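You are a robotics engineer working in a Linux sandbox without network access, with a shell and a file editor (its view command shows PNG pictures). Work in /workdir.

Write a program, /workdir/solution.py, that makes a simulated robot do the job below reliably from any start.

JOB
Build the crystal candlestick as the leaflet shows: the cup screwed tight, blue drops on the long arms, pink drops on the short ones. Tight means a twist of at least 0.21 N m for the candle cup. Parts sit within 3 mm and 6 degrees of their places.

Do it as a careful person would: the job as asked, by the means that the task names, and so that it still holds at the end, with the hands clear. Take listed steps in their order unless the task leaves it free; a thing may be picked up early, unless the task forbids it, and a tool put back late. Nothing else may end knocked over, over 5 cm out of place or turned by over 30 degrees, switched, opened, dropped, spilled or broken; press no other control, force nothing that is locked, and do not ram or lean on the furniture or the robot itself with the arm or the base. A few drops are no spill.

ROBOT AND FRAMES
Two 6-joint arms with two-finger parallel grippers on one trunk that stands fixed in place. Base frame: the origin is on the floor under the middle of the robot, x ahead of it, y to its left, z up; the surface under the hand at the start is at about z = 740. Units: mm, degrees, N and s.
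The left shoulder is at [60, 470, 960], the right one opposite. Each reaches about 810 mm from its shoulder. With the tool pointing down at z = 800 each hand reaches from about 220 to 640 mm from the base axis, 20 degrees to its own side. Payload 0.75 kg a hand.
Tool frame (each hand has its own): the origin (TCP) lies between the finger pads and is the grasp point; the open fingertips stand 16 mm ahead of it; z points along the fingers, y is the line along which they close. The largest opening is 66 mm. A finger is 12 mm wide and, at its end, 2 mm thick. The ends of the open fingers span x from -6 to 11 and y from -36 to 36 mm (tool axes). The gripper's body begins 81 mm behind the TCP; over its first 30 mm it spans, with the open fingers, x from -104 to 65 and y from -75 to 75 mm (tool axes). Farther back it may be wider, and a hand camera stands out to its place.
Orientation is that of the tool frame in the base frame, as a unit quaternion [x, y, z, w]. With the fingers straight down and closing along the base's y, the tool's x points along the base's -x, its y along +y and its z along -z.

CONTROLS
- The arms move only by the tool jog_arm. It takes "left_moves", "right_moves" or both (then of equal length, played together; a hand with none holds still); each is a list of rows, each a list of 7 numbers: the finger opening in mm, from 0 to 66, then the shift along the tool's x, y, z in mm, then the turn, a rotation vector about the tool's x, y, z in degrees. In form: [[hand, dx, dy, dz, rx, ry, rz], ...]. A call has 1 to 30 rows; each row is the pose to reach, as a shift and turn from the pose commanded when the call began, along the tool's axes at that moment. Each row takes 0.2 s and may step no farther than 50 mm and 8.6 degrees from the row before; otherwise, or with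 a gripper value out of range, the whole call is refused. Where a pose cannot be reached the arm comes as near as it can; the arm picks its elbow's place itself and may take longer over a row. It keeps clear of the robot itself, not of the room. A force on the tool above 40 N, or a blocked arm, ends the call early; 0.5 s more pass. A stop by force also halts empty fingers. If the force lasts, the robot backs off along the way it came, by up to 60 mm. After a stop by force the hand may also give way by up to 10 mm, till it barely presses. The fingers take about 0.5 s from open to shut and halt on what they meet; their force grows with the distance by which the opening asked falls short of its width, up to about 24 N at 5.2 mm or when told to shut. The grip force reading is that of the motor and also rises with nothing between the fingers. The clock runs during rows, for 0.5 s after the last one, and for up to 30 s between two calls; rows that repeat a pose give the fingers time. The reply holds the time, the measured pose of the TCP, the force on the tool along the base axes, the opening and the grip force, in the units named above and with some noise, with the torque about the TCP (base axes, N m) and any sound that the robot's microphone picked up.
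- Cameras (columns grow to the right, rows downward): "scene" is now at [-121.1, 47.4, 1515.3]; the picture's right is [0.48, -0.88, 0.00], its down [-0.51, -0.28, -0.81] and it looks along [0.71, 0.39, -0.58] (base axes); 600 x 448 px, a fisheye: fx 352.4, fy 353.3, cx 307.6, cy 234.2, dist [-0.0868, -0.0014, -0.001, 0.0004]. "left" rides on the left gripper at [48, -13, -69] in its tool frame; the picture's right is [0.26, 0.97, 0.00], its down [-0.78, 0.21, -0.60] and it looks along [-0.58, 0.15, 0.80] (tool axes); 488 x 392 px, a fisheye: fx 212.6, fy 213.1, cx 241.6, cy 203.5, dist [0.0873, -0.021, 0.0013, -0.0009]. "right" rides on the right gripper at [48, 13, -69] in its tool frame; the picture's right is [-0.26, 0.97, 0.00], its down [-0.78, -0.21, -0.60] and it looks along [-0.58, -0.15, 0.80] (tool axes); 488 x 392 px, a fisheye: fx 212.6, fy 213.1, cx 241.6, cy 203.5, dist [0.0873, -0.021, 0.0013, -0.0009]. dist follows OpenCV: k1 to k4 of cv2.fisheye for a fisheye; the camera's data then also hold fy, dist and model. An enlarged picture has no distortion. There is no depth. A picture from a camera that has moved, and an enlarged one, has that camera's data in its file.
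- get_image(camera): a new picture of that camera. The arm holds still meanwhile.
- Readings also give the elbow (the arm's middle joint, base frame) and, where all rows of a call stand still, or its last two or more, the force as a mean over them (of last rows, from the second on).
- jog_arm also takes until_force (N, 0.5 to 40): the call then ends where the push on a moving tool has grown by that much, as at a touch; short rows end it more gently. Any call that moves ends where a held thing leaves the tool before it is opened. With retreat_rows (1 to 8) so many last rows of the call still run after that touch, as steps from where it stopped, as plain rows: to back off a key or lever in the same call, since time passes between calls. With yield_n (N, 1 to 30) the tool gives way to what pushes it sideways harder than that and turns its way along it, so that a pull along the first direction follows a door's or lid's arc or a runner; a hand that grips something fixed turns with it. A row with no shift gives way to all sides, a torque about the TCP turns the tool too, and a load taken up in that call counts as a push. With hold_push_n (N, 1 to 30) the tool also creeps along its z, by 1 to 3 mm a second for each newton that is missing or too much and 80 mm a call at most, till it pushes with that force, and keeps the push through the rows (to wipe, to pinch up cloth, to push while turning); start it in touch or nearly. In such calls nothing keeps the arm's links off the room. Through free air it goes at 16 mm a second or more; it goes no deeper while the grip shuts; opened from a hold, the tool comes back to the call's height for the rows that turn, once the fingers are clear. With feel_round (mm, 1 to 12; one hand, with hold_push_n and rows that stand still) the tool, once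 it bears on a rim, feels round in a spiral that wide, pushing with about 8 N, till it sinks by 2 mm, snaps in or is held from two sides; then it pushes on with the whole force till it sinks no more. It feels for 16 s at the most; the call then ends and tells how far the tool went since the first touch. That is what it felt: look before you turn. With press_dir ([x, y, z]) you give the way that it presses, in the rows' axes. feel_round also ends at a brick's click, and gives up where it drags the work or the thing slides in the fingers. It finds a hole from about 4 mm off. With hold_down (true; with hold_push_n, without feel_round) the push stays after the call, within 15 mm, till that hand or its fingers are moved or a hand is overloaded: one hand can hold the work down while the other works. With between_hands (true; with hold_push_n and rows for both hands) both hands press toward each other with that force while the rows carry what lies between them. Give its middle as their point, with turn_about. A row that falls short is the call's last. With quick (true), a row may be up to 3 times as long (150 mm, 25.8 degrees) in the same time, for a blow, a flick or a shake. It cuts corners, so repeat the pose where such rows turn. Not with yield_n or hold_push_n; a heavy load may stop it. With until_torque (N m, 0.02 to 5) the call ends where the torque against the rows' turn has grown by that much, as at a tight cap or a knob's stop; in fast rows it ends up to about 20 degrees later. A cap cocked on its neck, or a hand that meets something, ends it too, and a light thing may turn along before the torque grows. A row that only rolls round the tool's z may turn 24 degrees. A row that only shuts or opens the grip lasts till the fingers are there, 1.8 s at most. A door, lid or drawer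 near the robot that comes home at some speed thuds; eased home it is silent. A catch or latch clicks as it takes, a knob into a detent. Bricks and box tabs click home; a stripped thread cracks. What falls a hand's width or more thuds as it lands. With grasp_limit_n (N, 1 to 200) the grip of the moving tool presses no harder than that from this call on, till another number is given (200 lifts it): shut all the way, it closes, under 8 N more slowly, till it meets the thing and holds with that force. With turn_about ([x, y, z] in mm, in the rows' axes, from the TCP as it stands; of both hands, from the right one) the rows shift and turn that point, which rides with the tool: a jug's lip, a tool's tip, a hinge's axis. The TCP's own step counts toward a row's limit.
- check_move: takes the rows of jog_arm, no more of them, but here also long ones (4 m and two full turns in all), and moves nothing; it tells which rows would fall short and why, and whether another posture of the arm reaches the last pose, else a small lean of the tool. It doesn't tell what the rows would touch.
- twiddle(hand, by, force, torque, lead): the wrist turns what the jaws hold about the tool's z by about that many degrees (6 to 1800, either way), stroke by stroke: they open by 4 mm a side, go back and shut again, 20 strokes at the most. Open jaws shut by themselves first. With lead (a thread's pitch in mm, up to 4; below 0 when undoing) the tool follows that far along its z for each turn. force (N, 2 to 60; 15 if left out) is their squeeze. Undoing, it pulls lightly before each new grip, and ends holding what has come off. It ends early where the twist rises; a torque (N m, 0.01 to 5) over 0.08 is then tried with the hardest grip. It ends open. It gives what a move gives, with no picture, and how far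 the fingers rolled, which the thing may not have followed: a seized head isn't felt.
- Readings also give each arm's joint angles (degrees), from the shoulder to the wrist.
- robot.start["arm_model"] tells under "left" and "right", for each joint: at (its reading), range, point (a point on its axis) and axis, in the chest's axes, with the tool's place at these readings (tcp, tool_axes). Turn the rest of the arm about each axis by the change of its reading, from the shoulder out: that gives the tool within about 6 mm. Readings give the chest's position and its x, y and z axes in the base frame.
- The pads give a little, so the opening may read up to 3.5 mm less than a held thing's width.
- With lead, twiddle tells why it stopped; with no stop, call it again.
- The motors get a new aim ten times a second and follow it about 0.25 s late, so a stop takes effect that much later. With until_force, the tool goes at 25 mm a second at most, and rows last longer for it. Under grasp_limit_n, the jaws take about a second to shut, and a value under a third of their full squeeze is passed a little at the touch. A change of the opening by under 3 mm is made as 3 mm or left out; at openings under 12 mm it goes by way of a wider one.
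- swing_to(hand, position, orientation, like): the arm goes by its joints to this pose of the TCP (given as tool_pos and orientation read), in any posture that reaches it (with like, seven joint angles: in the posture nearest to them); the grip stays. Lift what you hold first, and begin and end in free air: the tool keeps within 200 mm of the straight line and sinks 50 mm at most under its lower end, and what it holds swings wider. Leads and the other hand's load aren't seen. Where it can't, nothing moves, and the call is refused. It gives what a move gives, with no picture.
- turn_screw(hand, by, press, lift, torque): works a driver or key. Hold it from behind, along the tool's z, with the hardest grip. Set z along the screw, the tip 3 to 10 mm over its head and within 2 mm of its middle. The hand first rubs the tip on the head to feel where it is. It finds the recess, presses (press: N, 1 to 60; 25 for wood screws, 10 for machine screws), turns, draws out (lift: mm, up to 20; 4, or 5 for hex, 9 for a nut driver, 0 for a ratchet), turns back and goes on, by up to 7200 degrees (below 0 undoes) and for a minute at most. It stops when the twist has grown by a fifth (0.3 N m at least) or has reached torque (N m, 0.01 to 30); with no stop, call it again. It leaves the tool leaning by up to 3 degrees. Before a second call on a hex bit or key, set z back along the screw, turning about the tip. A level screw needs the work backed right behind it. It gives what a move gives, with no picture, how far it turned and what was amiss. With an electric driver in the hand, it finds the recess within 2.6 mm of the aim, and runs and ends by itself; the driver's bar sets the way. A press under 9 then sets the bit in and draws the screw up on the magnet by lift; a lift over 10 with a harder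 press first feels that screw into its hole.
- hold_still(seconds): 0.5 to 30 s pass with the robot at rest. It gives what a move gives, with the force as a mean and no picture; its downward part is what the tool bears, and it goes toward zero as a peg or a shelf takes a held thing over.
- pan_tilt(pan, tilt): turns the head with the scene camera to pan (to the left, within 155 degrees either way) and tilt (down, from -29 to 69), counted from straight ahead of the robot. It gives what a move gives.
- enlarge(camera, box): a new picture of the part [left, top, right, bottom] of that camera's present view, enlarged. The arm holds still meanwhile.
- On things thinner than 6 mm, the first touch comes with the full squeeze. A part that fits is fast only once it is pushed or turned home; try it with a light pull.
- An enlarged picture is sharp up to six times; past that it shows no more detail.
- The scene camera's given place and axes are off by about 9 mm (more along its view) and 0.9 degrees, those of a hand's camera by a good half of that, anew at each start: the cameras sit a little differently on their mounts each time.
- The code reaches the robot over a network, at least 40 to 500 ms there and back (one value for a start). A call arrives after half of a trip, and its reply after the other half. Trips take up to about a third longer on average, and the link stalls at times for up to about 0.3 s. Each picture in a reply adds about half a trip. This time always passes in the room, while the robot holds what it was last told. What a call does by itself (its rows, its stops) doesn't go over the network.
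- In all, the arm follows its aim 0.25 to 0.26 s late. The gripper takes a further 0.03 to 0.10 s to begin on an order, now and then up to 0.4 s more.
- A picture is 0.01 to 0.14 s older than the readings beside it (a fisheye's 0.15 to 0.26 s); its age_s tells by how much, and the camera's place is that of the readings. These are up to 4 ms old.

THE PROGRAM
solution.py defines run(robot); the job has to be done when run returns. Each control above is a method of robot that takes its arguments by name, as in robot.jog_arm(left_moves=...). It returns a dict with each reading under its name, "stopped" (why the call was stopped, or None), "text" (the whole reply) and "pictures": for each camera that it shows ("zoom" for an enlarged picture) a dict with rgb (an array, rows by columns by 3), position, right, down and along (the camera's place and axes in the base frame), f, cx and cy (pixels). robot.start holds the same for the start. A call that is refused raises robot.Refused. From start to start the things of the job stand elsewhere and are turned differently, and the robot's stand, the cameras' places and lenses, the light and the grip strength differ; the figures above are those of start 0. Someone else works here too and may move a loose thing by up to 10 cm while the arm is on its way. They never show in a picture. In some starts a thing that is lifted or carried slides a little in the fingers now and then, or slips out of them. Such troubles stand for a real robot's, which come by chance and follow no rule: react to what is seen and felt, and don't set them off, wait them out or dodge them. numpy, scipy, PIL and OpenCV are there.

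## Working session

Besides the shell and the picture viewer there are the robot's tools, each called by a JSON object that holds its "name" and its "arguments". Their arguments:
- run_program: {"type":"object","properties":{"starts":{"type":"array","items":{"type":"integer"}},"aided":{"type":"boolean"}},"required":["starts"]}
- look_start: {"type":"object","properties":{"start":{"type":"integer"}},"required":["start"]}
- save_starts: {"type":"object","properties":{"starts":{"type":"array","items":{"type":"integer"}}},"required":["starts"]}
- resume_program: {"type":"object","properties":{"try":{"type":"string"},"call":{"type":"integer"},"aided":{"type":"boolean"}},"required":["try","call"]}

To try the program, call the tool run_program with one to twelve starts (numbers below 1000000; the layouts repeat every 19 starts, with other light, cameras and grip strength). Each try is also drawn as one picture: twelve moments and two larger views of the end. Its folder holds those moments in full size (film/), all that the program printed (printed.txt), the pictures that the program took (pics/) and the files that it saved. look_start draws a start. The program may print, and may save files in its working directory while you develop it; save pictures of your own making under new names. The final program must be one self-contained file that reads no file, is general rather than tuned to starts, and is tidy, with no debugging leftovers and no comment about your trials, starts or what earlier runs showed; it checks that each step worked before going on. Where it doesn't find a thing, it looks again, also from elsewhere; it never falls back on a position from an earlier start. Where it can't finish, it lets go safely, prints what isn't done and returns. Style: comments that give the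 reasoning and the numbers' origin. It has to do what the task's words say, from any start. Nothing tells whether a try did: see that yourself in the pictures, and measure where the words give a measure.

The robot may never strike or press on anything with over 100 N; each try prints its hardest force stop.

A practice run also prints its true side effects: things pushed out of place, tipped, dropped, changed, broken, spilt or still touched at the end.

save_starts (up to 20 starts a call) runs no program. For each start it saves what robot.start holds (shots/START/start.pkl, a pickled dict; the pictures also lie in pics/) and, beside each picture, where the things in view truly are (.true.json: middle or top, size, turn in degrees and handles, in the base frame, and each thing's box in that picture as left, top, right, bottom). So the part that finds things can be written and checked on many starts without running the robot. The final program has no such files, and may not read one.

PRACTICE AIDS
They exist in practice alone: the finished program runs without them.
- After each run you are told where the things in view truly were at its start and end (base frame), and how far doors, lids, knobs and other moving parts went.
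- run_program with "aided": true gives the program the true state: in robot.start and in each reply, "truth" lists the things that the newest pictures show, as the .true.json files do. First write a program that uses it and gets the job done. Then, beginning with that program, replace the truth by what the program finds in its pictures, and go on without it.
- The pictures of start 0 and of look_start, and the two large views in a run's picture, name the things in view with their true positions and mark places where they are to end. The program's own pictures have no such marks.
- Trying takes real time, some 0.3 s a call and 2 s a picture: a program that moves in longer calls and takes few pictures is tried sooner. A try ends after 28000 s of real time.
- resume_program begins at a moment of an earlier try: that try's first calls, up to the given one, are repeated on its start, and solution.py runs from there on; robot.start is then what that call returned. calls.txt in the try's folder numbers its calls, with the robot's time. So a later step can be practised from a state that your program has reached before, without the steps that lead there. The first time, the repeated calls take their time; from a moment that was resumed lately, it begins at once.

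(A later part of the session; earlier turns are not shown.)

```bash
cd /workdir && cat src/a_head.py src/b_shapes.py src/c_see.py
```

```text
"""Builds the crystal candlestick of the leaflet.

The arms' readings are off by millimetres and degrees, so nothing is taken on trust: the outlines
of the parts are fitted in enlarged pictures, and one Kalman filter learns from these fits where
the parts are and how arms and cameras differ from their readings. All lengths are in mm and all
angles in radians, unless multiplied by DEG.
"""
import itertools
from collections import Counter
from contextlib import suppress
from functools import partial

import cv2
import numpy as np
from scipy.spatial import ConvexHull
from scipy.spatial.transform import Rotation

DEG = np.pi / 180
TABLE = 740.0
X, Y, Z = np.eye(3)
SIDES = ('left', 'right')


class Setback(Exception):
    """A step did not work out; the message says what was seen or felt."""


# ---------------------------------------------------------------- frames

def turn(vector):
    return cv2.Rodrigues(np.asarray(vector, float))[0]


def frame(place=(0, 0, 0), axes=np.eye(3)):
    pose = np.eye(4)
    pose[:3, :3], pose[:3, 3] = axes, place
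    return pose


def inverse(pose):
    return frame(-pose[:3, 3] @ pose[:3, :3], pose[:3, :3].T)


def carry(pose, points):
    return np.asarray(points, float) @ pose[:3, :3].T + pose[:3, 3]


def shifted(pose, shift):
    return frame(pose[:3, 3] + shift, pose[:3, :3])


def nudged(pose, twist):
    """The pose shifted by twist[:3] and turned by twist[3:] about its own origin."""
    return frame(pose[:3, 3] + twist[:3], turn(twist[3:]) @ pose[:3, :3])


def between(first, second):
    """The twist that nudges the first pose into the second."""
    spin = Rotation.from_matrix(second[:3, :3] @ first[:3, :3].T).as_rotvec()
    return np.r_[second[:3, 3] - first[:3, 3], spin]


def upright(place, yaw=0.0):
    return frame(place, turn(yaw * Z))


def heading(vector):
    return np.arctan2(vector[1], vector[0])


def level(angle):
    return np.array([np.cos(angle), np.sin(angle), 0.0])


def on_table(pose):
    """The pose set straight and onto the table."""
    return upright([pose[0, 3], pose[1, 3], TABLE], heading(pose[:, 0]))


def wrapped(angle, period=2 * np.pi):
    return (angle + period / 2) % period - period / 2


def lean_of(pose):
    return np.arccos(np.clip(pose[2, 2], -1, 1))


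def tool_axes(yaw, tilt):
    """Fingers closing level and leaning by tilt toward the heading yaw, the camera behind them."""
    return turn(yaw * Z) @ turn(-tilt * Y) @ np.diag([-1.0, 1.0, -1.0])


def lever(point, axes=np.eye(3)):
    """Maps a twist about this point, along these axes, to the same twist about the origin."""
    matrix = np.zeros((6, 6))
    matrix[:3, :3] = matrix[3:, 3:] = axes
    matrix[:3, 3:] = np.cross(point, axes.T).T
    return matrix


def spread(shift, spin):
    """Standard deviations of a twist from mm and degrees, one or three of each."""
    return np.r_[np.ones(3) * shift, np.ones(3) * spin * DEG]


# ---------------------------------------------------------------- arm geometry

# From robot.start["arm_model"]: shoulder to elbow to wrist to TCP. The elbow sits 60 mm off the
# upper arm's line, which bends the zero of two joints by 11.2 degrees.
UPPER_ARM, FOREARM, HAND, ELBOW_BEND = 305.9, 300.0, 199.7, 11.22 * DEG
SHOULDER = {'left': np.array([60.0, 470.0, 960.0]), 'right': np.array([60.0, -470.0, 960.0])}
MIRROR = {'left': -1, 'right': 1}
# The joints' ranges less a margin. Elbow and wrist stay bent: a straight elbow may fold the other
# way, and the two rolls of a straight wrist line up.
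JOINT_LOW = np.array([-120, -95, 17, -100, 14, -168]) * DEG
JOINT_HIGH = np.array([120, 67, 150, 100, 120, 168]) * DEG


def forward(side, q):
    """The tool's pose, and a point on and the direction of each joint's axis."""
    sign, shoulder = MIRROR[side], SHOULDER[side]
    upper = turn(sign * q[0] * Z) @ turn((q[1] + ELBOW_BEND) * Y)
    elbow = shoulder + UPPER_ARM * upper[:, 2]
    fore = upper @ turn((q[2] - ELBOW_BEND) * Y) @ turn(sign * q[3] * Z)
    wrist = elbow + FOREARM * fore[:, 2]
    tool = fore @ turn(q[4] * Y) @ turn(sign * q[5] * Z)
    points = np.array([shoulder, shoulder, elbow, wrist, wrist, wrist])
    axes = np.array([sign * Z, upper[:, 1], upper[:, 1], sign * fore[:, 2], fore[:, 1],
                     sign * tool[:, 2]])
    return frame(wrist + HAND * tool[:, 2], tool), points, axes


def joints_for(side, pose, least_bend=0.0):
    """Joint angles, elbow up, for this pose or the nearest that leaves the elbow so far bent."""
    sign = MIRROR[side]
    wrist = pose[:3, 3] - HAND * pose[:3, 2] - SHOULDER[side]
    bend = np.arccos(np.clip((wrist @ wrist - UPPER_ARM ** 2 - FOREARM ** 2)
                             / (2 * UPPER_ARM * FOREARM), -1, np.cos(least_bend)))
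    pitch = (np.arctan2(np.hypot(wrist[0], wrist[1]), wrist[2])
             - np.arctan2(FOREARM * np.sin(bend), UPPER_ARM + FOREARM * np.cos(bend)))
    rest = (turn(heading(wrist) * Z) @ turn((pitch + bend) * Y)).T @ pose[:3, :3]
    return np.array([sign * heading(wrist), pitch - ELBOW_BEND, bend + ELBOW_BEND,
                     sign * heading(rest[:, 2]), np.arccos(np.clip(rest[2, 2], -1, 1)),
                     sign * np.arctan2(rest[2, 1], -rest[2, 0])])


def gravity_load(tool, points, axes, payload=0.0):
    """Rough weight torque on each joint in N m, for links of about 1 kg each."""
    masses = ((1.0, (points[0] + points[2]) / 2, 2), (1.0, (points[2] + points[3]) / 2, 3),
              (1.0, carry(tool, [10, 0, -110]), 6), (payload, tool[:3, 3], 6))
    load = np.zeros(6)
    for mass, centre, count in masses:
        load[:count] -= 0.00981 * mass * np.cross(axes, centre - points)[:count, 2]
    return load


# ---------------------------------------------------------------- shapes
# Measured in enlarged pictures. A part's origin is the middle of its underside.

class Piece:
    """A convex solid of one colour. Its true edges may lie `rough` off, as rounded ones do."""

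    def __init__(self, colour, corners, rough=0.05):
        self.colour, self.rough, self.corners = colour, rough, np.asarray(corners, float)
        self.planes = np.unique(ConvexHull(self.corners).equations.round(5), axis=0)
        self.centre = self.corners.mean(0)
        self.radius = np.linalg.norm(self.corners - self.centre, axis=1).max()

    def entry(self, eye, rays):
        """How far along each ray, in ray lengths, it enters the piece; infinite if it misses."""
        rate = rays @ self.planes[:, :3].T + 1e-12
        meet = -(self.planes[:, :3] @ eye + self.planes[:, 3]) / rate
        enter = np.where(rate < 0, meet, -np.inf).max(1)
        leave = np.where(rate > 0, meet, np.inf).min(1)
        return np.where((enter < leave) & (leave > 0), enter, np.inf)

    def distance(self, points):
        """A lower bound of each point's distance; negative inside."""
        return (points @ self.planes[:, :3].T + self.planes[:, 3]).max(-1)


def lathe(profile, sides=24):
    return np.array([radius * level(2 * np.pi * k / sides) + height * Z
                     for radius, height in profile for k in range(sides)])


def block(xs, ys, zs):
    return np.array(list(itertools.product(xs, ys, zs)), float)


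STEM_TOP, KEY_TOP, CROWN_SEAT, COLLAR_TOP = 153.0, 145.0, 130.0, 32.0
HUB_HEIGHT, RING_RADIUS, WIRE = 16.0, 10.0, 1.22
ARM_LENGTH = {'blue': 84.0, 'pink': 62.0}
DROP_HEIGHT = {'blue': 82.0, 'pink': 60.0}
HOLDER_TOP, DROP_PITCH, DROP_FOOTING = 26.0, 46.0, 8.0      # its holes: their spacing and floor


def crown_pieces():
    pieces = [Piece('gold', lathe([(11.5, 0), (11.5, 15.3), (10.8, HUB_HEIGHT)]))]
    for k in range(8):
        end, width = ARM_LENGTH['pink' if k % 2 else 'blue'], (-1.4, 1.4)
        for xs, zs in (((11, end), (0, 3)), ((end - 3, end), (3, 8)),
                       ((end - 16, end - 13), (3, 7))):
            pieces.append(Piece('gold', block(xs, width, zs) @ turn(k * 45 * DEG * Z).T))
    return pieces


def drop_pieces(colour):
    """The prism, its cap and the ring, which stands in the y-z plane."""
    top = DROP_HEIGHT[colour]
    pieces = [Piece(colour, lathe([(3, 0), (7.25, 8), (7.25, top - 29.2), (4.9, top - 24.2)], 8),
                    rough=0.12),
              Piece('gold', lathe([(4.8, top - 24.2), (2.2, top - 19.2)], 16))]
    section = lathe([(WIRE, 0)], 8) + (RING_RADIUS - WIRE) * Y
    for k in range(16):
        ends = np.vstack([section @ turn(step * np.pi / 8 * X).T for step in (k, k + 1)])
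        pieces.append(Piece('gold', ends + (top - RING_RADIUS) * Z))
    return pieces


SHAPES = {
    'foot': [Piece('dark', block((-50, 50), (-50, 50), (0, 21)), rough=0.8),
             Piece('gold', lathe([(20, 21), (20, 24), (10, COLLAR_TOP)]), rough=0.6),
             Piece('gold', lathe([(4.4, COLLAR_TOP), (4.4, 130)], 16)),
             Piece('gold', block((-3.1, 3.1), (-3.1, 3.1), (130, KEY_TOP))),
             Piece('gold', lathe([(3, KEY_TOP), (3, STEM_TOP - 1), (2.2, STEM_TOP)], 16))],
    # The beads have 12 and 10 facets; these are their mean radii.
    'round bead': [Piece('purple', lathe([(10.9, 0), (19.6, 6), (23.7, 15), (23.7, 27),
                                          (19.6, 36), (10.9, 42)]), rough=0.3)],
    'long bead': [Piece('teal', lathe([(8.9, 0), (13.8, 8.5), (16.7, 21), (16.7, 35),
                                       (13.8, 47.5), (8.9, 56)]), rough=0.3)],
    'crown': crown_pieces(),
    'cup': [Piece('gold', lathe([(9.5, 0), (9.5, 9.5)])),
            Piece('gold', lathe([(10, 9.5), (14.5, 14.5), (15.1, 31)]), rough=0.2)],
    'candle': [Piece('red', lathe([(10.5, 0), (10.5, 61), (4, 68)]))],
    'blue': drop_pieces('blue'),
    'pink': drop_pieces('pink'),
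    'blue holder': [Piece('wood', block((-95, 95), (-22, 22), (0, HOLDER_TOP)))],
    'pink holder': [Piece('wood', block((-95, 95), (-22, 22), (0, HOLDER_TOP)))],
}
HOLES = [frame([(k - 1.5) * DROP_PITCH, 0, DROP_FOOTING]) for k in range(4)]
# The part of a drop's prism that sticks out of its holder.
PRISMS = {colour: Piece(colour, lathe([(7.25, HOLDER_TOP - DROP_FOOTING), (7.25, top - 29.2),
                                       (4.9, top - 24.2)], 8), rough=0.5)
          for colour, top in DROP_HEIGHT.items()}
# For each kind: the height at which the pads take it, how far ahead of the TCP that is on the
# pads, and its width there. The crown is taken by its hub, above the arms; a drop by its ring.
GRIPS = {'foot': (100, 4, 8.8), 'round bead': (21, 8, 47), 'long bead': (28, 8, 33),
         'crown': (11, 10, 23), 'cup': (23, 6, 30), 'candle': (48, 5, 21),
         'blue': (DROP_HEIGHT['blue'] - RING_RADIUS, 10, 20),
         'pink': (DROP_HEIGHT['pink'] - RING_RADIUS, 10, 20)}
# A part that has fallen over: how high its axis then lies. A drop is then taken by its prism.
ON_SIDE = {'round bead': 23.0, 'long bead': 16.0, 'cup': 14.5, 'candle': 10.5, 'blue': 6.7, 'pink': 6.7}
SIDE_GRIPS = {**GRIPS, **{colour: (top - 35, 10, 13.4) for colour, top in DROP_HEIGHT.items()}}


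def surface_points(pieces, spacing=8.0):
    """Points all over a shape, to keep the hand away from."""
    points = []
    for piece in pieces:
        grid = block(*(np.linspace(low, high, int((high - low) / spacing) + 2)
                       for low, high in zip(piece.corners.min(0), piece.corners.max(0))))
        points += [piece.corners, grid[abs(piece.distance(grid)) < 2]]
    points = np.vstack(points)
    return points[np.unique(np.round(points / 6), axis=0, return_index=True)[1]]


SURFACES = {kind: surface_points(pieces) for kind, pieces in SHAPES.items()}
HULLS = {kind: Piece('hull', points) for kind, points in SURFACES.items()}
RADIUS = {kind: np.hypot(points[:, 0], points[:, 1]).max() for kind, points in SURFACES.items()}

# One finger in the tool frame, y counted outward from its pad: the tapering tip, and the arch
# behind it, which only hides things and bumps into them.
FINGER_TIP = np.vstack([block((-2.4, 7.5), (0, 2), [16]),
                        [[-16.4, 3.9, -25], [12.2, 3.9, -25], [-7.4, 20, -25], [15.9, 19.7, -25]]])
FINGER_ARCH = np.vstack([FINGER_TIP[4:], block((-24, 24), (4, 40), (-50, -81))])
FINGERS = {sign: [Piece('finger', FINGER_TIP * [1, sign, 1]),
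                  Piece('finger', FINGER_ARCH * [1, sign, 1])] for sign in (-1, 1)}
# The gripper's body as the manual gives it, and the camera that stands out from it.
HAND_BODY = [Piece('finger', block((-104, 65), (-75, 75), (-81, -111))),
             Piece('finger', block((-104, 75), (-75, 75), (-111, -230))),
             Piece('finger', block((30, 72), (-36, 36), (-60, -111)))]


# The robot's own platform, which juts out toward the table.
PLATFORM = Piece('finger', block((-400, 180), (-700, 700), (600, 838)))


def finger_solids(tool, opening):
    return [(piece, tool @ frame(sign * opening / 2 * Y))
            for sign, pieces in FINGERS.items() for piece in pieces]


# ---------------------------------------------------------------- pictures

# Hue, half its range (degrees) and the saturation from which a colour counts fully, once the
# picture is divided by the table's colour. The beads' facets are nearly grey at a grazing angle.
COLOURS = {'gold': (40, 24, 0.5), 'purple': (280, 36, 0.14), 'teal': (190, 24, 0.12),
           'blue': (205, 28, 0.35), 'pink': (344, 22, 0.42), 'red': (2, 17, 0.33)}


def table_colour(rgb):
    """The commonest colour among the brighter pixels, which is the table's."""
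    pixels = cv2.resize(rgb, (80, 80), interpolation=cv2.INTER_AREA).reshape(-1, 3) + 1.0
    pixels = pixels[pixels[:, 1] >= np.percentile(pixels[:, 1], 50)]
    tint = pixels / pixels[:, 1:2]
    centre = np.median(tint, axis=0)
    for width in (0.1, 0.05, 0.03):
        weight = np.exp(-0.5 * ((tint - centre) ** 2).sum(1) / width ** 2) + 1e-12
        centre = weight @ tint / weight.sum()
    return centre


def camera_pose(data):
    axes = np.array([data['right'], data['down'], data['along']], float).T
    return frame(data['position'], Rotation.from_matrix(axes).as_matrix())


def fisheye_pixels(data, points):
    """Where points given in the camera's axes lie in its plain picture."""
    off_axis = np.hypot(points[:, 0], points[:, 1]) + 1e-9
    angle = np.arctan2(off_axis, points[:, 2])
    bent = angle * np.polyval(np.r_[data['dist'][::-1], 1], angle ** 2)
    return ([data['cx'], data['cy']]
            + points[:, :2] * (bent / off_axis)[:, None] * [data['f'], data['fy']])


def sample(image, pixels):
    pixels = np.asarray(pixels, np.float32)
    return cv2.remap(image, pixels[..., 0], pixels[..., 1], cv2.INTER_LINEAR,
                     borderMode=cv2.BORDER_REPLICATE)


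class Picture:
    """An enlarged picture, scaled so that the lit table is about 1 in all three colours."""

    def __init__(self, camera, data, white):
        self.camera = camera
        self.focal, self.middle = data['f'], np.array([data['cx'], data['cy']])
        rgb = (data['rgb'] / white).astype(np.float32)
        self.rgb = rgb / max(float(np.percentile(rgb[::4, ::4, 1], 85)), 20.0)
        self.size = np.array(rgb.shape[1::-1])
        self.hsv = cv2.cvtColor(cv2.GaussianBlur(self.rgb, (0, 0), 0.8) + 0.02, cv2.COLOR_RGB2HSV)
        self.cache = {}

    def project(self, points):
        """Pixels of points given in the camera's axes."""
        return self.middle + self.focal * points[..., :2] / np.maximum(points[..., 2:], 1.0)

    def inside(self, pixels, border=4):
        return ((pixels >= border) & (pixels < self.size - border)).all(-1)

    def mask(self, colour):
        """From 0 to 1, how much each pixel has this colour."""
        if colour not in self.cache:
            hue, saturation, value = cv2.split(self.hsv)
            if colour in COLOURS:
                middle, width, full = COLOURS[colour]
                mask = (np.clip((width - abs(wrapped(hue - middle, 360))) / 8, 0, 1)
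                        * np.clip(2 * saturation / full - 1, 0, 1))
            else:
                mask = np.clip((0.62 - value) / 0.25, 0, 1) * np.clip(3 - 5 * saturation, 0, 1)
            self.cache[colour] = mask.astype(np.float32)
        return self.cache[colour]

    def slope(self, colour, blur):
        """The blurred mask's gradient, of length 1 at a clean edge."""
        if (colour, blur) not in self.cache:
            soft = cv2.GaussianBlur(self.mask(colour), (0, 0), blur)
            self.cache[colour, blur] = cv2.merge(
                [cv2.Sobel(soft, -1, dx, 1 - dx, scale=np.hypot(blur, 0.8) * 2.5 / 8)
                 for dx in (1, 0)])
        return self.cache[colour, blur]


class Outline:
    """Points along the visible outline of some solids, all given in the camera's axes."""

    def __init__(self, picture, solids, others, pivot, keep=None):
        self.picture = picture
        found = [self.trace(piece, pose) for piece, pose in solids]
        self.points, self.normals = (np.vstack([part[k] for part in found]) for k in (0, 1))
        counts = [len(part[0]) for part in found]
        self.colours = np.repeat([piece.colour for piece, _ in solids], counts)
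        rough = np.repeat([piece.rough for piece, _ in solids], counts)
        self.blur = np.hypot(0.6, rough * picture.focal / self.points[:, 2])    # pixels
        self.pixels = picture.project(self.points)
        self.select(picture.inside(self.pixels) & (self.points[:, 2] > 20))
        if keep:
            self.select(keep(self.points))
        self.select(~self.hidden(solids + others))
        # How each pixel moves under a twist of the solids about the pivot.
        x, y, z = self.points.T
        by_shift = picture.focal * np.array([[1 / z, 0 * z, -x / z ** 2],
                                             [0 * z, 1 / z, -y / z ** 2]]).transpose(2, 0, 1)
        by_spin = np.cross((self.points - pivot)[:, None], by_shift)
        self.motion = np.concatenate([by_shift, by_spin], axis=2)
        self.across = np.einsum('ni,nij->nj', self.normals, self.motion)

    def __len__(self):
        return len(self.points)

    def select(self, chosen):
        for name in ('points', 'normals', 'colours', 'blur', 'pixels'):
            setattr(self, name, getattr(self, name)[chosen])

    def trace(self, piece, pose, spacing=4.0):
        """Evenly spaced points round one solid's silhouette, with their outward normals."""
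        corners = carry(pose, piece.corners)
        pixels = self.picture.project(corners)
        hull = cv2.convexHull(pixels.astype(np.float32), returnPoints=False)[:, 0]
        ahead = np.roll(hull, -1)
        edges = pixels[ahead] - pixels[hull]
        lengths = np.hypot(*edges.T) + 1e-9
        run = np.r_[0, np.cumsum(lengths)]
        stops = np.arange(spacing / 2, run[-1], max(spacing, run[-1] / 600))
        k = np.searchsorted(run, stops) - 1
        share = ((stops - run[k]) / lengths[k])[:, None]
        first, second = corners[hull[k]], corners[ahead[k]]
        # Even steps in the picture are even steps in the inverse of depth.
        near, far = (1 - share) / np.maximum(first[:, 2:], 1), share / np.maximum(second[:, 2:], 1)
        return (near * first + far * second) / (near + far), edges[k, ::-1] * [1, -1] / lengths[k, None]

    def hidden(self, solids):
        """Points with something in front of them, or with their own colour just outside."""
        outside = (self.pixels + 2 * self.normals - self.picture.middle) / self.picture.focal
        rays = np.c_[outside, np.ones(len(self))] * self.points[:, 2:]
        ways = rays / np.linalg.norm(rays, axis=1, keepdims=True)
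        hidden = np.zeros(len(self), bool)
        for piece, pose in solids:
            centre = carry(pose, piece.centre)
            near = np.flatnonzero(centre @ centre - (ways @ centre) ** 2 < piece.radius ** 2)
            if len(near):
                depth = piece.entry(-pose[:3, 3] @ pose[:3, :3], rays[near] @ pose[:3, :3])
                hidden[near] |= (depth < 1) | (np.isfinite(depth) & (self.colours[near] == piece.colour))
        return hidden

    def search(self, doubt, random):
        """The twist within this covariance that lays the outline best on its colours' borders.

        Random twists are scored on ever sharper masks, each round breeding from the best.
        """
        some = random.permutation(len(self))[:130]
        pixels, normals, colours = self.pixels[some], self.normals[some], self.colours[some]

        def score(twists, blur):
            moved = pixels + np.einsum('nij,hj->hni', self.motion[some], twists, optimize=True)
            slopes = [(sample(self.picture.slope(colour, blur), moved[:, colours == colour])
                       * normals[colours == colour]).sum(2) for colour in sorted(set(colours))]
            return np.clip(-np.hstack(slopes), -0.3, 0.7).mean(1)

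        reach = np.sqrt(np.trace(self.across.T @ self.across @ doubt) / len(self))
        blurs = [blur for blur in (12, 8, 5, 3, 2) if blur < reach / 1.5] + [1.2]
        return self.breed(np.zeros(6), 2 * doubt, doubt, blurs, score, random)

    def settle(self, now, doubt, random, reach=7):
        """The like on edges of any colour, since facets seen at a grazing angle lose theirs."""
        steps, _, fitting = self.profiles(reach)
        fitting = np.sqrt(np.clip(fitting, 0, 0.4)).astype(np.float32)
        rows = np.arange(len(self))

        def score(twists, blur):
            soft = cv2.GaussianBlur(fitting, (13, 1), 2 * blur)
            columns = np.rint(((twists - now) @ self.across.T - steps[0]) * 2).astype(int)
            return 2 * soft[rows, np.clip(columns, 0, len(steps) - 1)].mean(1)

        first = np.linalg.inv(np.linalg.inv(doubt) + self.across.T @ self.across / len(self))
        return self.breed(now, first, doubt, (1.5, 1.0, 0.7), score, random)

    def breed(self, start, step, doubt, blurs, score, random):
        best, belief = start[None], np.linalg.inv(doubt)
        for blur in blurs:
            twists = np.vstack([best, best[random.integers(len(best), size=900)]
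                                + random.standard_normal((900, 6)) @ np.linalg.cholesky(step).T])
            merit = score(twists, blur) - 0.004 * ((twists @ belief) * twists).sum(1)
            best = twists[np.argsort(-merit)[:12]]
            step = np.linalg.inv(belief + self.across.T @ self.across / len(self) * 3 / blur ** 2)
        return best[0]

    def profiles(self, reach):
        """Along each point's normal: the contrast, and the part of it that suits the outline."""
        steps = np.arange(-reach - 2.5, reach + 2.6, 0.5)
        line = self.pixels[:, None] + steps[:, None] * self.normals[:, None]
        sideways = self.normals[:, None, ::-1] * [1, -1]
        shade = sum(sample(self.picture.rgb, line + k * sideways) for k in (-1, 0, 1)) / 3
        own = np.zeros(line.shape[:2])
        for colour in set(self.colours):
            chosen = self.colours == colour
            own[chosen] = sample(self.picture.mask(colour), line[chosen])
        contrast = np.linalg.norm(shade[:, 3:-7] - shade[:, 7:-3], axis=2)
        return steps[5:-5], contrast, contrast * (0.4 + 0.6 * own[:, :-10]) * (1 - 0.75 * own[:, 10:])

    def edges(self, reach):
        """For each point, how far out the nearest fitting edge lies (pixels) and its strength."""
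        steps, contrast, fitting = self.profiles(reach)
        peak = (fitting * np.exp(-0.5 * (steps / reach) ** 2)).argmax(1)
        window = np.clip(peak[:, None] + np.arange(-2, 3), 0, len(steps) - 1)
        weight = np.take_along_axis(contrast, window, 1) ** 3 + 1e-12
        return (weight * steps[window]).sum(1) / weight.sum(1), fitting[np.arange(len(self)), peak]

    def colour_share(self):
        """How much of the band just inside the outline has the right colour."""
        inner = self.pixels[:, None] - self.normals[:, None] * np.array([1.5, 3.0, 8.0])[:, None]
        return sum(sample(self.picture.mask(colour), inner[self.colours == colour]).max(1).sum()
                   for colour in set(self.colours)) / len(self)
```

```bash
cd /workdir && cat src/d_world.py src/e_survey.py
```

```text
# ---------------------------------------------------------------- what is known

# Doubt about a part (mm, degrees) that stands on the table, beyond that about x, y and yaw.
STANDING = spread([0, 0, 0.1], [0.15, 0.15, 0])
IN_HOLE = spread([0.7, 0.7, 0.3], [1, 1, 2])
# The share by which a part's size in a picture misleads about its distance: facets, soft edges.
SIZE_DOUBT = {'round bead': 0.03, 'long bead': 0.035, 'blue': 0.01, 'pink': 0.01, 'cup': 0.015,
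              'candle': 0.01}
# What the arm's model leaves unexplained; it is new after some 15 degrees of joint travel.
LOCAL_ERROR, LOCAL_SPAN = spread(0.5, 0.2), 15 * DEG


NOWHERE = frame([0, 0, -1000])     # where a part is kept while it can't be found


class Filter:
    """Errors of all poses in one vector, with their covariance."""

    def __init__(self):
        self.x, self.cov = np.zeros(0), np.zeros((0, 0))

    def add(self, doubt):
        slot = slice(len(self.x), len(self.x) + len(doubt))
        self.x, self.cov = np.pad(self.x, (0, len(doubt))), np.pad(self.cov, (0, len(doubt)))
        self.fade(slot, 0, doubt)
        return slot

    def fade(self, slot, kept, doubt):
        """Keeps a share of these errors and adds new doubt to them."""
        self.x[slot] *= kept
        self.cov[slot] *= kept
        self.cov[:, slot] *= kept
        self.cov[slot, slot] += np.diag(np.square(doubt))

    def rates(self, slot, block_of_rates):
        """A 6 by n matrix: the twist about the origin for each unit of error."""
        rates = np.zeros((6, len(self.x)))
        rates[:, slot] = block_of_rates
        return rates


class Thing:
    """A part. Its parent is the hand that holds it, the part that it rests on, or None.

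    Its error is a twist along the parent's axes about the point where it is gripped, since that
    is where it would swing in the fingers or on a hook.
    """

    def __init__(self, errors, kind, pose=NOWHERE, doubt=STANDING, parent=None):
        self.errors, self.kind, self.slot = errors, kind, errors.add(doubt)
        self.base, self.parent = pose, parent
        self.name = kind + ' drop' * (kind in DROP_HEIGHT)
        self.pivot = GRIPS[kind][0] * Z if kind in GRIPS else np.zeros(3)

    def put(self, pose, doubt, parent=None):
        """Starts afresh from this pose, given in the parent's frame if there is one."""
        self.errors.fade(self.slot, 0, doubt)
        self.base, self.parent = pose, parent

    def loosen(self, doubt):
        self.errors.fade(self.slot, 1, doubt)

    @property
    def root(self):
        return self.parent.root if isinstance(self.parent, Thing) else self

    @property
    def built_in(self):
        return self.root is not self and self.root.kind == 'foot'

    @property
    def missing(self):
        return self.root.base is NOWHERE

    @property
    def lies(self):
        return not self.parent and lean_of(self.pose) > 45 * DEG

    @property
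    def hand(self):
        return self.root.parent

    @property
    def own(self):
        return nudged(self.base @ frame(self.pivot), self.errors.x[self.slot]) @ frame(-self.pivot)

    @property
    def pose(self):
        return self.parent.pose @ self.own if self.parent else self.own

    @property
    def place(self):
        return self.pose[:3, 3]

    @property
    def yaw(self):
        return heading(self.pose[:, 0])

    def rates(self):
        pivot = carry(self.pose, self.pivot)
        if not self.parent:
            return self.errors.rates(self.slot, lever(pivot))
        return (self.parent.rates()
                + self.errors.rates(self.slot, lever(pivot, self.parent.pose[:3, :3])))

    def solids(self):
        pose = self.pose
        return [(piece, pose) for piece in SHAPES[self.kind]]

    def marks(self):
        """The solids by which it is known in a picture, and the things that they belong to."""
        return self.solids(), [self]


class Holder(Thing):
    """Its wood is too like the table, so it is known by the prisms that stick out of it."""

    def __init__(self, errors, colour):
        super().__init__(errors, colour + ' holder')
        self.drops = [Thing(errors, colour, hole, IN_HOLE, self) for hole in HOLES]

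    def marks(self):
        drops = [drop for drop in self.drops if drop.parent is self]
        return [(PRISMS[drop.kind], drop.pose) for drop in drops], drops


class HeadCamera:
    """The scene camera; the manual has it off by 9 mm, more along its view, and by 0.9 degrees."""

    def __init__(self, errors, data):
        self.errors, self.name, self.lens, self.white = errors, 'scene', data, None
        self.slot, self.given = errors.add(spread([7, 7, 14], 0.8)), camera_pose(data)

    @property
    def eye(self):
        return self.given @ nudged(np.eye(4), self.errors.x[self.slot])

    def eye_rates(self):
        eye = self.eye
        return self.errors.rates(self.slot, lever(eye[:3, 3], eye[:3, :3]))


class ArmModel:
    """Where an arm's tool and camera truly are for the joint angles q that it reads.

    The errors: each joint's zero and its bending under weight, the shoulder's pose, the camera's
    mount, and a small rest that changes from place to place.
    """

    def __init__(self, errors, side, start):
        self.errors, self.name, self.lens = errors, side, start['pictures'][side]
        self.white, self.payload, self.opening = None, 0.0, start[side + '_grip_width']
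        self.q = self.seen_at = joints_for(side, self.pose_in(start))
        self.mount = inverse(self.pose_in(start)) @ camera_pose(self.lens)
        self.zeros = errors.add(np.array([0.7, 0.7, 0.7, 2.5, 2.5, 2.5]) * DEG)
        self.bending = errors.add(np.array([0, 0.06, 0.12, 0.6, 0.6, 0.6]) * DEG)
        self.shoulder = errors.add(spread(5, 0.5))
        self.local = errors.add(LOCAL_ERROR)
        self.camera = errors.add(spread([4, 4, 8], 0.5))      # most along its view

    def pose_in(self, reply):
        return frame(reply[self.name + '_tool_pos'],
                     Rotation.from_quat(reply[self.name + '_orientation']).as_matrix())

    def age(self):
        """Before a picture: forgets the local error as far as the arm has moved since the last."""
        kept = np.exp(-0.5 * np.sum((self.q - self.seen_at) ** 2) / LOCAL_SPAN ** 2)
        kept = min(kept, 0.98)
        self.errors.fade(self.local, kept, LOCAL_ERROR * np.sqrt(1 - kept ** 2))
        self.seen_at = self.q

    def chain(self, q):
        x, shoulder = self.errors.x, frame(SHOULDER[self.name])
        load = gravity_load(*forward(self.name, q), self.payload)
        tool, points, axes = forward(self.name, q + x[self.zeros] + x[self.bending] * load)
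        moved = nudged(shoulder, x[self.shoulder]) @ inverse(shoulder)
        return nudged(moved @ tool, x[self.local]), carry(moved, points), axes @ moved[:3, :3].T, load

    def tool_at(self, q):
        return self.chain(q)[0]

    def joints_to(self, tool):
        """The readings at which the tool truly has this pose; just out of range if it's too far."""
        asked = tool
        for _ in range(4):
            q = joints_for(self.name, asked)
            asked = nudged(asked, between(self.tool_at(q), tool))
        return joints_for(self.name, asked, JOINT_LOW[2] - ELBOW_BEND - 1e-6)

    @property
    def tool(self):
        return self.tool_at(self.q)

    pose = tool     # the frame of what it holds

    @property
    def eye(self):
        return self.tool @ self.mount @ nudged(np.eye(4), self.errors.x[self.camera])

    def rates(self):
        tool, points, axes, load = self.chain(self.q)
        joints = np.c_[np.cross(points, axes), axes].T
        rates = self.errors.rates(self.zeros, joints)
        rates[:, self.bending] = joints * load
        rates[:, self.shoulder], rates[:, self.local] = lever(points[0]), lever(tool[:3, 3])
        return rates

    def eye_rates(self):
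        eye = self.eye
        return self.rates() + self.errors.rates(self.camera, lever(eye[:3, 3], eye[:3, :3]))


class Fingertips:
    """A hand's own fingertips as something to fit, which tells where its camera sits."""

    kind = 'fingers'

    def __init__(self, hand):
        self.hand, self.rates = hand, hand.rates

    @property
    def pose(self):
        return self.hand.tool

    def marks(self):
        return finger_solids(self.hand.tool, self.hand.opening)[::2], []


class World:
    """The parts and the cameras, and the fit that corrects them by a picture."""

    def __init__(self):
        self.errors, self.arms = Filter(), {}
        self.things = [Thing(self.errors, kind) for kind in GRIPS if kind not in DROP_HEIGHT]
        for colour in DROP_HEIGHT:
            holder = Holder(self.errors, colour)
            self.things += [holder] + holder.drops
        self.random, self.unconfirmed = np.random.default_rng(0), []
        # Where the open table ends along each column of GRID, and points on what stands behind.
        self.back, self.clutter = GRID[-1, :, 0], np.zeros((0, 3))

    def all(self, kind):
        return [thing for thing in self.things if thing.kind == kind]

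    def obstacles(self, skip=()):
        return np.vstack([self.clutter] + [carry(thing.pose, SURFACES[thing.kind])
                                           for thing in self.things
                                           if not (thing in skip or thing.hand or thing.missing)])

    def outline(self, picture, thing, pivot, extra):
        """The thing's outline as now expected, nudged by a further twist about the pivot."""
        view = inverse(picture.camera.eye)
        centre = carry(view @ thing.pose, pivot)
        moved = nudged(frame(centre), extra) @ frame(-centre) @ view
        marks, owners = thing.marks()
        others = [solid for other in self.things if not (other in owners or other.missing)
                  for solid in other.solids()]
        others, keep = others + [(PLATFORM, np.eye(4))], None
        if thing.kind == 'fingers':
            # Only the foremost 30 mm of a finger are as straight as its model.
            def keep(points):
                return abs(carry(inverse(view @ thing.pose), points)[:, 2] - 1) < 17
        else:
            others += [solid for arm in self.arms.values()
                       for solid in finger_solids(arm.tool, arm.opening)]
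        return Outline(picture, [(piece, moved @ pose) for piece, pose in marks],
                       [(piece, view @ pose) for piece, pose in others], centre, keep)

    def fit(self, picture, thing, least=0.5):
        """Corrects everything by the thing's outline, if at least that share of it is found.

        This is an iterated Kalman update. What the picture tells is the twist of the thing against
        the camera; a little of it is put down to the picture alone (extra).
        """
        errors, camera = self.errors, picture.camera
        before, extra = errors.x.copy(), np.zeros(6)
        pivot = np.zeros(3) if thing.kind == 'fingers' else HULLS[thing.kind].centre
        found = 0.0
        for stage in ('search', 'settle', 3, 2.5):
            outline = self.outline(picture, thing, pivot, extra)
            if len(outline) < 20:
                found = 0.0
                break
            eye, centre = camera.eye, carry(thing.pose, pivot)
            rates = np.linalg.solve(lever(centre, eye[:3, :3]), thing.rates() - camera.eye_rates())
            ray = np.r_[carry(inverse(eye), centre), 0, 0, 0]
            pixel = ray[2] / picture.focal / RADIUS.get(thing.kind, 20)
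            own_doubt = (np.diag(spread(0.05 + 0.0003 * ray[2], 0.15) ** 2)
                         + np.outer(ray, ray) * (SIZE_DOUBT.get(thing.kind, 0.003) ** 2 + pixel ** 2))
            doubt = rates @ errors.cov @ rates.T + own_doubt
            now = rates @ (errors.x - before) + extra
            if stage == 'search':
                twist = outline.search(doubt, self.random)
            elif stage == 'settle':
                twist = outline.settle(now, doubt, self.random)
            else:
                offset, contrast = outline.edges(stage)
                miss = offset
                for _ in range(5):
                    # Neighbouring points err alike, so a whole outline counts as 40 at most.
                    weight = (np.clip(contrast / 0.15, 0, 1) ** 2 * min(1, 40 / len(outline))
                              / (outline.blur * (1 + (miss / 2.5 / outline.blur) ** 2)) ** 2)
                    told = outline.across.T * weight @ outline.across
                    twist = np.linalg.solve(np.linalg.inv(doubt) + told,
                                            outline.across.T @ (weight * offset) + told @ now)
                    miss = offset - outline.across @ (twist - now)
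                found = np.average((abs(miss) < 2 * outline.blur) & (contrast > 0.04),
                                   weights=1 / outline.blur)
            pull = np.linalg.solve(doubt, twist)
            errors.x, extra = before + errors.cov @ rates.T @ pull, own_doubt @ pull
        share = outline.colour_share() if found else 0.0
        # Deep shade takes the colour away; a clear outline makes up for that.
        good = found >= least and share >= min(0.5, 1.1 - found) and pull @ twist < 40
        DBG.fit(picture, thing, outline, found, good, locals())  #D
        if not good:
            errors.x = before
            return 0.0
        gain = errors.cov @ rates.T
        errors.cov = errors.cov - gain @ np.linalg.solve(np.eye(6) + told @ doubt, told) @ gain.T
        errors.cov = (errors.cov + errors.cov.T) / 2
        return found * share

    def best_fit(self, picture, thing, poses, doubt, least=0.5, moved=None, handicap=None):
        """Tries the thing, or the one to be moved with it, in each pose: (merit, best found)."""
        errors, moved, best = self.errors, moved or thing, (0.0, None)
        saved = errors.x.copy(), errors.cov.copy(), moved.base
        for pose in poses:
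            moved.put(pose, doubt, moved.parent)
            merit = self.fit(picture, thing, least) - (handicap(moved.own) if handicap else 0)
            if merit > best[0]:
                best = merit, moved.own
            errors.x, errors.cov, moved.base = saved[0].copy(), saved[1].copy(), saved[2]
        return best

    def colour_share(self, picture, thing):
        """How well the picture bears out that the thing is there; a half if it would be hidden."""
        outline = self.outline(picture, thing, np.zeros(3), np.zeros(6))
        return outline.colour_share() if len(outline) >= 12 else 0.5


# ---------------------------------------------------------------- the table from the head camera

FARTHEST = 700.0      # the x beyond which no hand could take a part
CELL = 5.0
GRID = np.stack(np.meshgrid(np.arange(150, 950, CELL), np.arange(-550, 600, CELL), [TABLE],
                            indexing='ij'), -1)[:, :, 0]
# For each kind: its telling colour, that colour's height and breadth, and the turns to try.
MARKS = {'foot': ('dark', 15, 20, range(-45, 45, 15)), 'crown': ('gold', 8, 8, range(-45, 45, 10)),
         'round bead': ('purple', 21, 10, [0]), 'long bead': ('teal', 28, 10, [0]),
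         'candle': ('red', 35, 10, [0]), 'cup': ('gold', 18, 8, [0]),
         'blue holder': ('blue', 45, 25, range(-60, 61, 15)),
         'pink holder': ('pink', 35, 30, range(-60, 61, 15)),
         'blue': ('blue', 31, 8, []), 'pink': ('pink', 20, 8, [])}
TUMBLED = spread([12, 12, 1], [7, 7, 10])     # doubt about a part that is tried on its side


def on_side(kind, place, yaw, roll=0.0):
    """Lying with its middle over this place, its top toward yaw and its side at roll down."""
    return (upright(place + ON_SIDE[kind] * Z, yaw) @ frame(axes=turn(90 * DEG * Y))
            @ upright(-MARKS[kind][1] * Z, -roll))


def enlarge(robot, camera, points, margin=0.0, widest=150):
    """An enlarged picture's data, framing these points with a margin in mm."""
    ahead = carry(inverse(camera.eye), points)
    pixels = fisheye_pixels(camera.lens, ahead)
    size = np.array(camera.lens['rgb'].shape[1::-1])
    half = np.ptp(pixels, axis=0).max() / 2 + margin * camera.lens['f'] / np.linalg.norm(ahead.mean(0))
    half = np.clip(half, size[0] / 12, widest)      # more than six times shows nothing new
    centre = np.clip((pixels.max(0) + pixels.min(0)) / 2, half + 1, size - half - 1)
    box = np.r_[centre - half, centre + half].round(1).tolist()
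    return robot.enlarge(camera=camera.name, box=box)['pictures']['zoom']


def panorama(robot, head):
    """The whole work area in one picture, pieced together from two enlarged ones."""
    tiles = [enlarge(robot, head, block((210, 760), ys, [TABLE]), 20) for ys in ((0, 500), (-460, 40))]
    focal = min(tile['f'] for tile in tiles)
    corners = np.vstack([(np.array([[0, 0], tile['rgb'].shape[1::-1]]) - [tile['cx'], tile['cy']])
                         * focal / tile['f'] for tile in tiles])
    middle, size = -corners.min(0), np.ptp(corners, axis=0).astype(int)
    rgb = np.zeros((size[1], size[0], 3), np.uint8)
    for tile in tiles:
        scale = focal / tile['f']
        warp = np.c_[np.eye(2) * scale, middle - scale * np.array([tile['cx'], tile['cy']])]
        cv2.warpAffine(np.ascontiguousarray(tile['rgb']), warp, tuple(size), rgb,
                       cv2.INTER_LINEAR, cv2.BORDER_TRANSPARENT)
    white = np.mean([table_colour(tile['rgb']) for tile in tiles], axis=0)
    return Picture(head, dict(tiles[0], rgb=rgb, f=focal, cx=middle[0], cy=middle[1]), white)


class Survey:
    """A wide picture of the table, in which to find parts whose places aren't known."""

    def __init__(self, world, picture):
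        self.world, self.picture = world, picture
        _, saturation, value = cv2.split(picture.hsv)
        self.plain = cv2.medianBlur(((saturation < 0.13) & (value > 0.5)).astype(np.uint8), 5)

    def pixels(self, points):
        return self.picture.project(carry(inverse(self.picture.camera.eye), points))

    def from_above(self, image, height=0.0, breadth=1.0):
        """The image's values over GRID at this height, blurred by that breadth."""
        pixels = self.pixels(GRID + height * Z)
        seen = sample(cv2.blur(image.astype(np.float32), (3, 3)), pixels) * self.picture.inside(pixels)
        return cv2.GaussianBlur(seen, (0, 0), breadth / CELL)

    def covered(self, things, grow):
        """The pixels that these things take up, with all that rests on them."""
        mask = np.zeros(self.plain.shape, np.uint8)
        for thing in self.world.things:
            for piece, pose in thing.solids() if thing.root in things else []:
                outline = self.pixels(carry(pose, piece.corners)).round().astype(np.int32)
                cv2.fillConvexPoly(mask, cv2.convexHull(outline), 1)
        return cv2.dilate(mask, np.ones((2 * grow + 1, 2 * grow + 1), np.uint8))

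    def in_front(self, thing, places):
        """Whether it could stand there. The sample at the back of the table has the same parts."""
        back = np.interp(places[..., 1], GRID[0, :, 1], self.world.back)
        return places[..., 0] < np.minimum(FARTHEST, back + RADIUS[thing.kind] + 20)

    def sightings(self, thing, count=5):
        """Places below the strongest patches of its colour that have bare table around."""
        colour, height, breadth, _ = MARKS[thing.kind]
        taken = self.covered([other for other in self.world.things
                              if other is not thing and not other.missing], 2)
        strength = self.from_above(self.picture.mask(colour) * (1 - taken), height, breadth)
        if thing.kind == 'foot':
            strength *= np.sqrt(self.from_above(self.picture.mask('gold'), COLLAR_TOP, 10))
        strength *= np.clip(self.from_above(self.plain | taken, height, 50) / 0.5, 0, 1) ** 4
        peaks = ((strength == cv2.dilate(strength, np.ones((9, 9), np.uint8))) & (strength > 0.005)
                 & self.in_front(thing, GRID))
        return GRID[peaks][np.argsort(-strength[peaks])[:count]]

    def fit_standing(self, thing, place):
        _, _, breadth, yaws = MARKS[thing.kind]
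        doubt = STANDING + spread([max(breadth, 12), 12, 0], [0, 0, 7])
        first = 0.0 if thing.lies else thing.yaw
        poses = [upright(place, first + yaw * DEG) for yaw in yaws]
        merit, pose = self.world.best_fit(self.picture, thing, poses, doubt)
        return merit, on_table(pose) if merit else None, doubt

    def fit_lying(self, thing, place):
        """A drop comes to rest on a facet, which leaves its ring 22.5 degrees off level."""
        kind, height = thing.kind, MARKS[thing.kind][1]
        ray = place + height * Z - self.picture.camera.eye[:3, 3]
        place = place + (ON_SIDE[kind] - height) * (ray / ray[2] - Z)
        rolls = (-22.5, 22.5) if kind in DROP_HEIGHT else (0,)
        poses = [on_side(kind, place, yaw * DEG, roll * DEG)
                 for yaw in range(0, 360, 24) for roll in rolls]
        merit, pose = self.world.best_fit(self.picture, thing, poses, TUMBLED)
        return merit - 0.1, pose, TUMBLED / 2     # out of so many tries one fits a little by chance

    def find(self, thing, fallen=False):
        """Puts the thing where its outline fits best; leaves it as it was if there is no fit."""
        ways = [self.fit_standing] + [self.fit_lying] * (fallen and thing.kind in ON_SIDE)
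        best, most = None, 0.0
        for place, way in itertools.product(self.sightings(thing), ways):
            merit, pose, doubt = way(thing, place)
            DBG.say('   tried', thing.kind, way.__name__, place, round(merit, 2)) if fallen else 0  #D
            if merit > most and self.in_front(thing, pose[:3, 3]):
                best, most = (pose, doubt), merit
            if most > 0.8:
                break
        DBG.say('survey', thing.kind, round(most, 2), None if best is None else best[0][:3, 3].round())  #D
        if best is None:
            return False
        thing.put(*best)
        return self.world.fit(self.picture, thing) > 0

    def map_table(self):
        """Which cells of GRID are open table. The table itself shows no sharp edges, so it ends
        at the nearest ones that aren't the parts'; what stands behind becomes an obstacle."""
        ours = self.covered([thing for thing in self.world.things if not thing.missing], 12)
        soft = cv2.GaussianBlur(self.picture.rgb, (0, 0), 1.2)
        sharp = np.linalg.norm(cv2.morphologyEx(soft, cv2.MORPH_GRADIENT, np.ones((3, 3))), axis=2)
        edges = self.from_above((sharp > 0.13) & (ours == 0), breadth=3) > 0.2
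        x, y = GRID[..., 0], GRID[..., 1]
        back = cv2.erode(np.where(edges & (x > 540), x, x.max()).min(0)[None], np.ones((1, 17)))[0]
        front = np.median(np.where(edges & (x < 330), x, x.min()).max(0))
        # Heights can't be seen, so take it all to rise a little more steeply than the leaflet.
        slope = (x >= back) & (x < back + 170) & (abs(y) < 440)
        self.world.clutter = (GRID + (10 + 1.6 * (x - back))[..., None] * Z)[::3, ::4][slope[::3, ::4]]
        self.world.back = back
        DBG.say('table from', front, 'to', back[30:200:20])  #D
        return (x > front) & (x < back) & (y > -400) & (y < 480)
```

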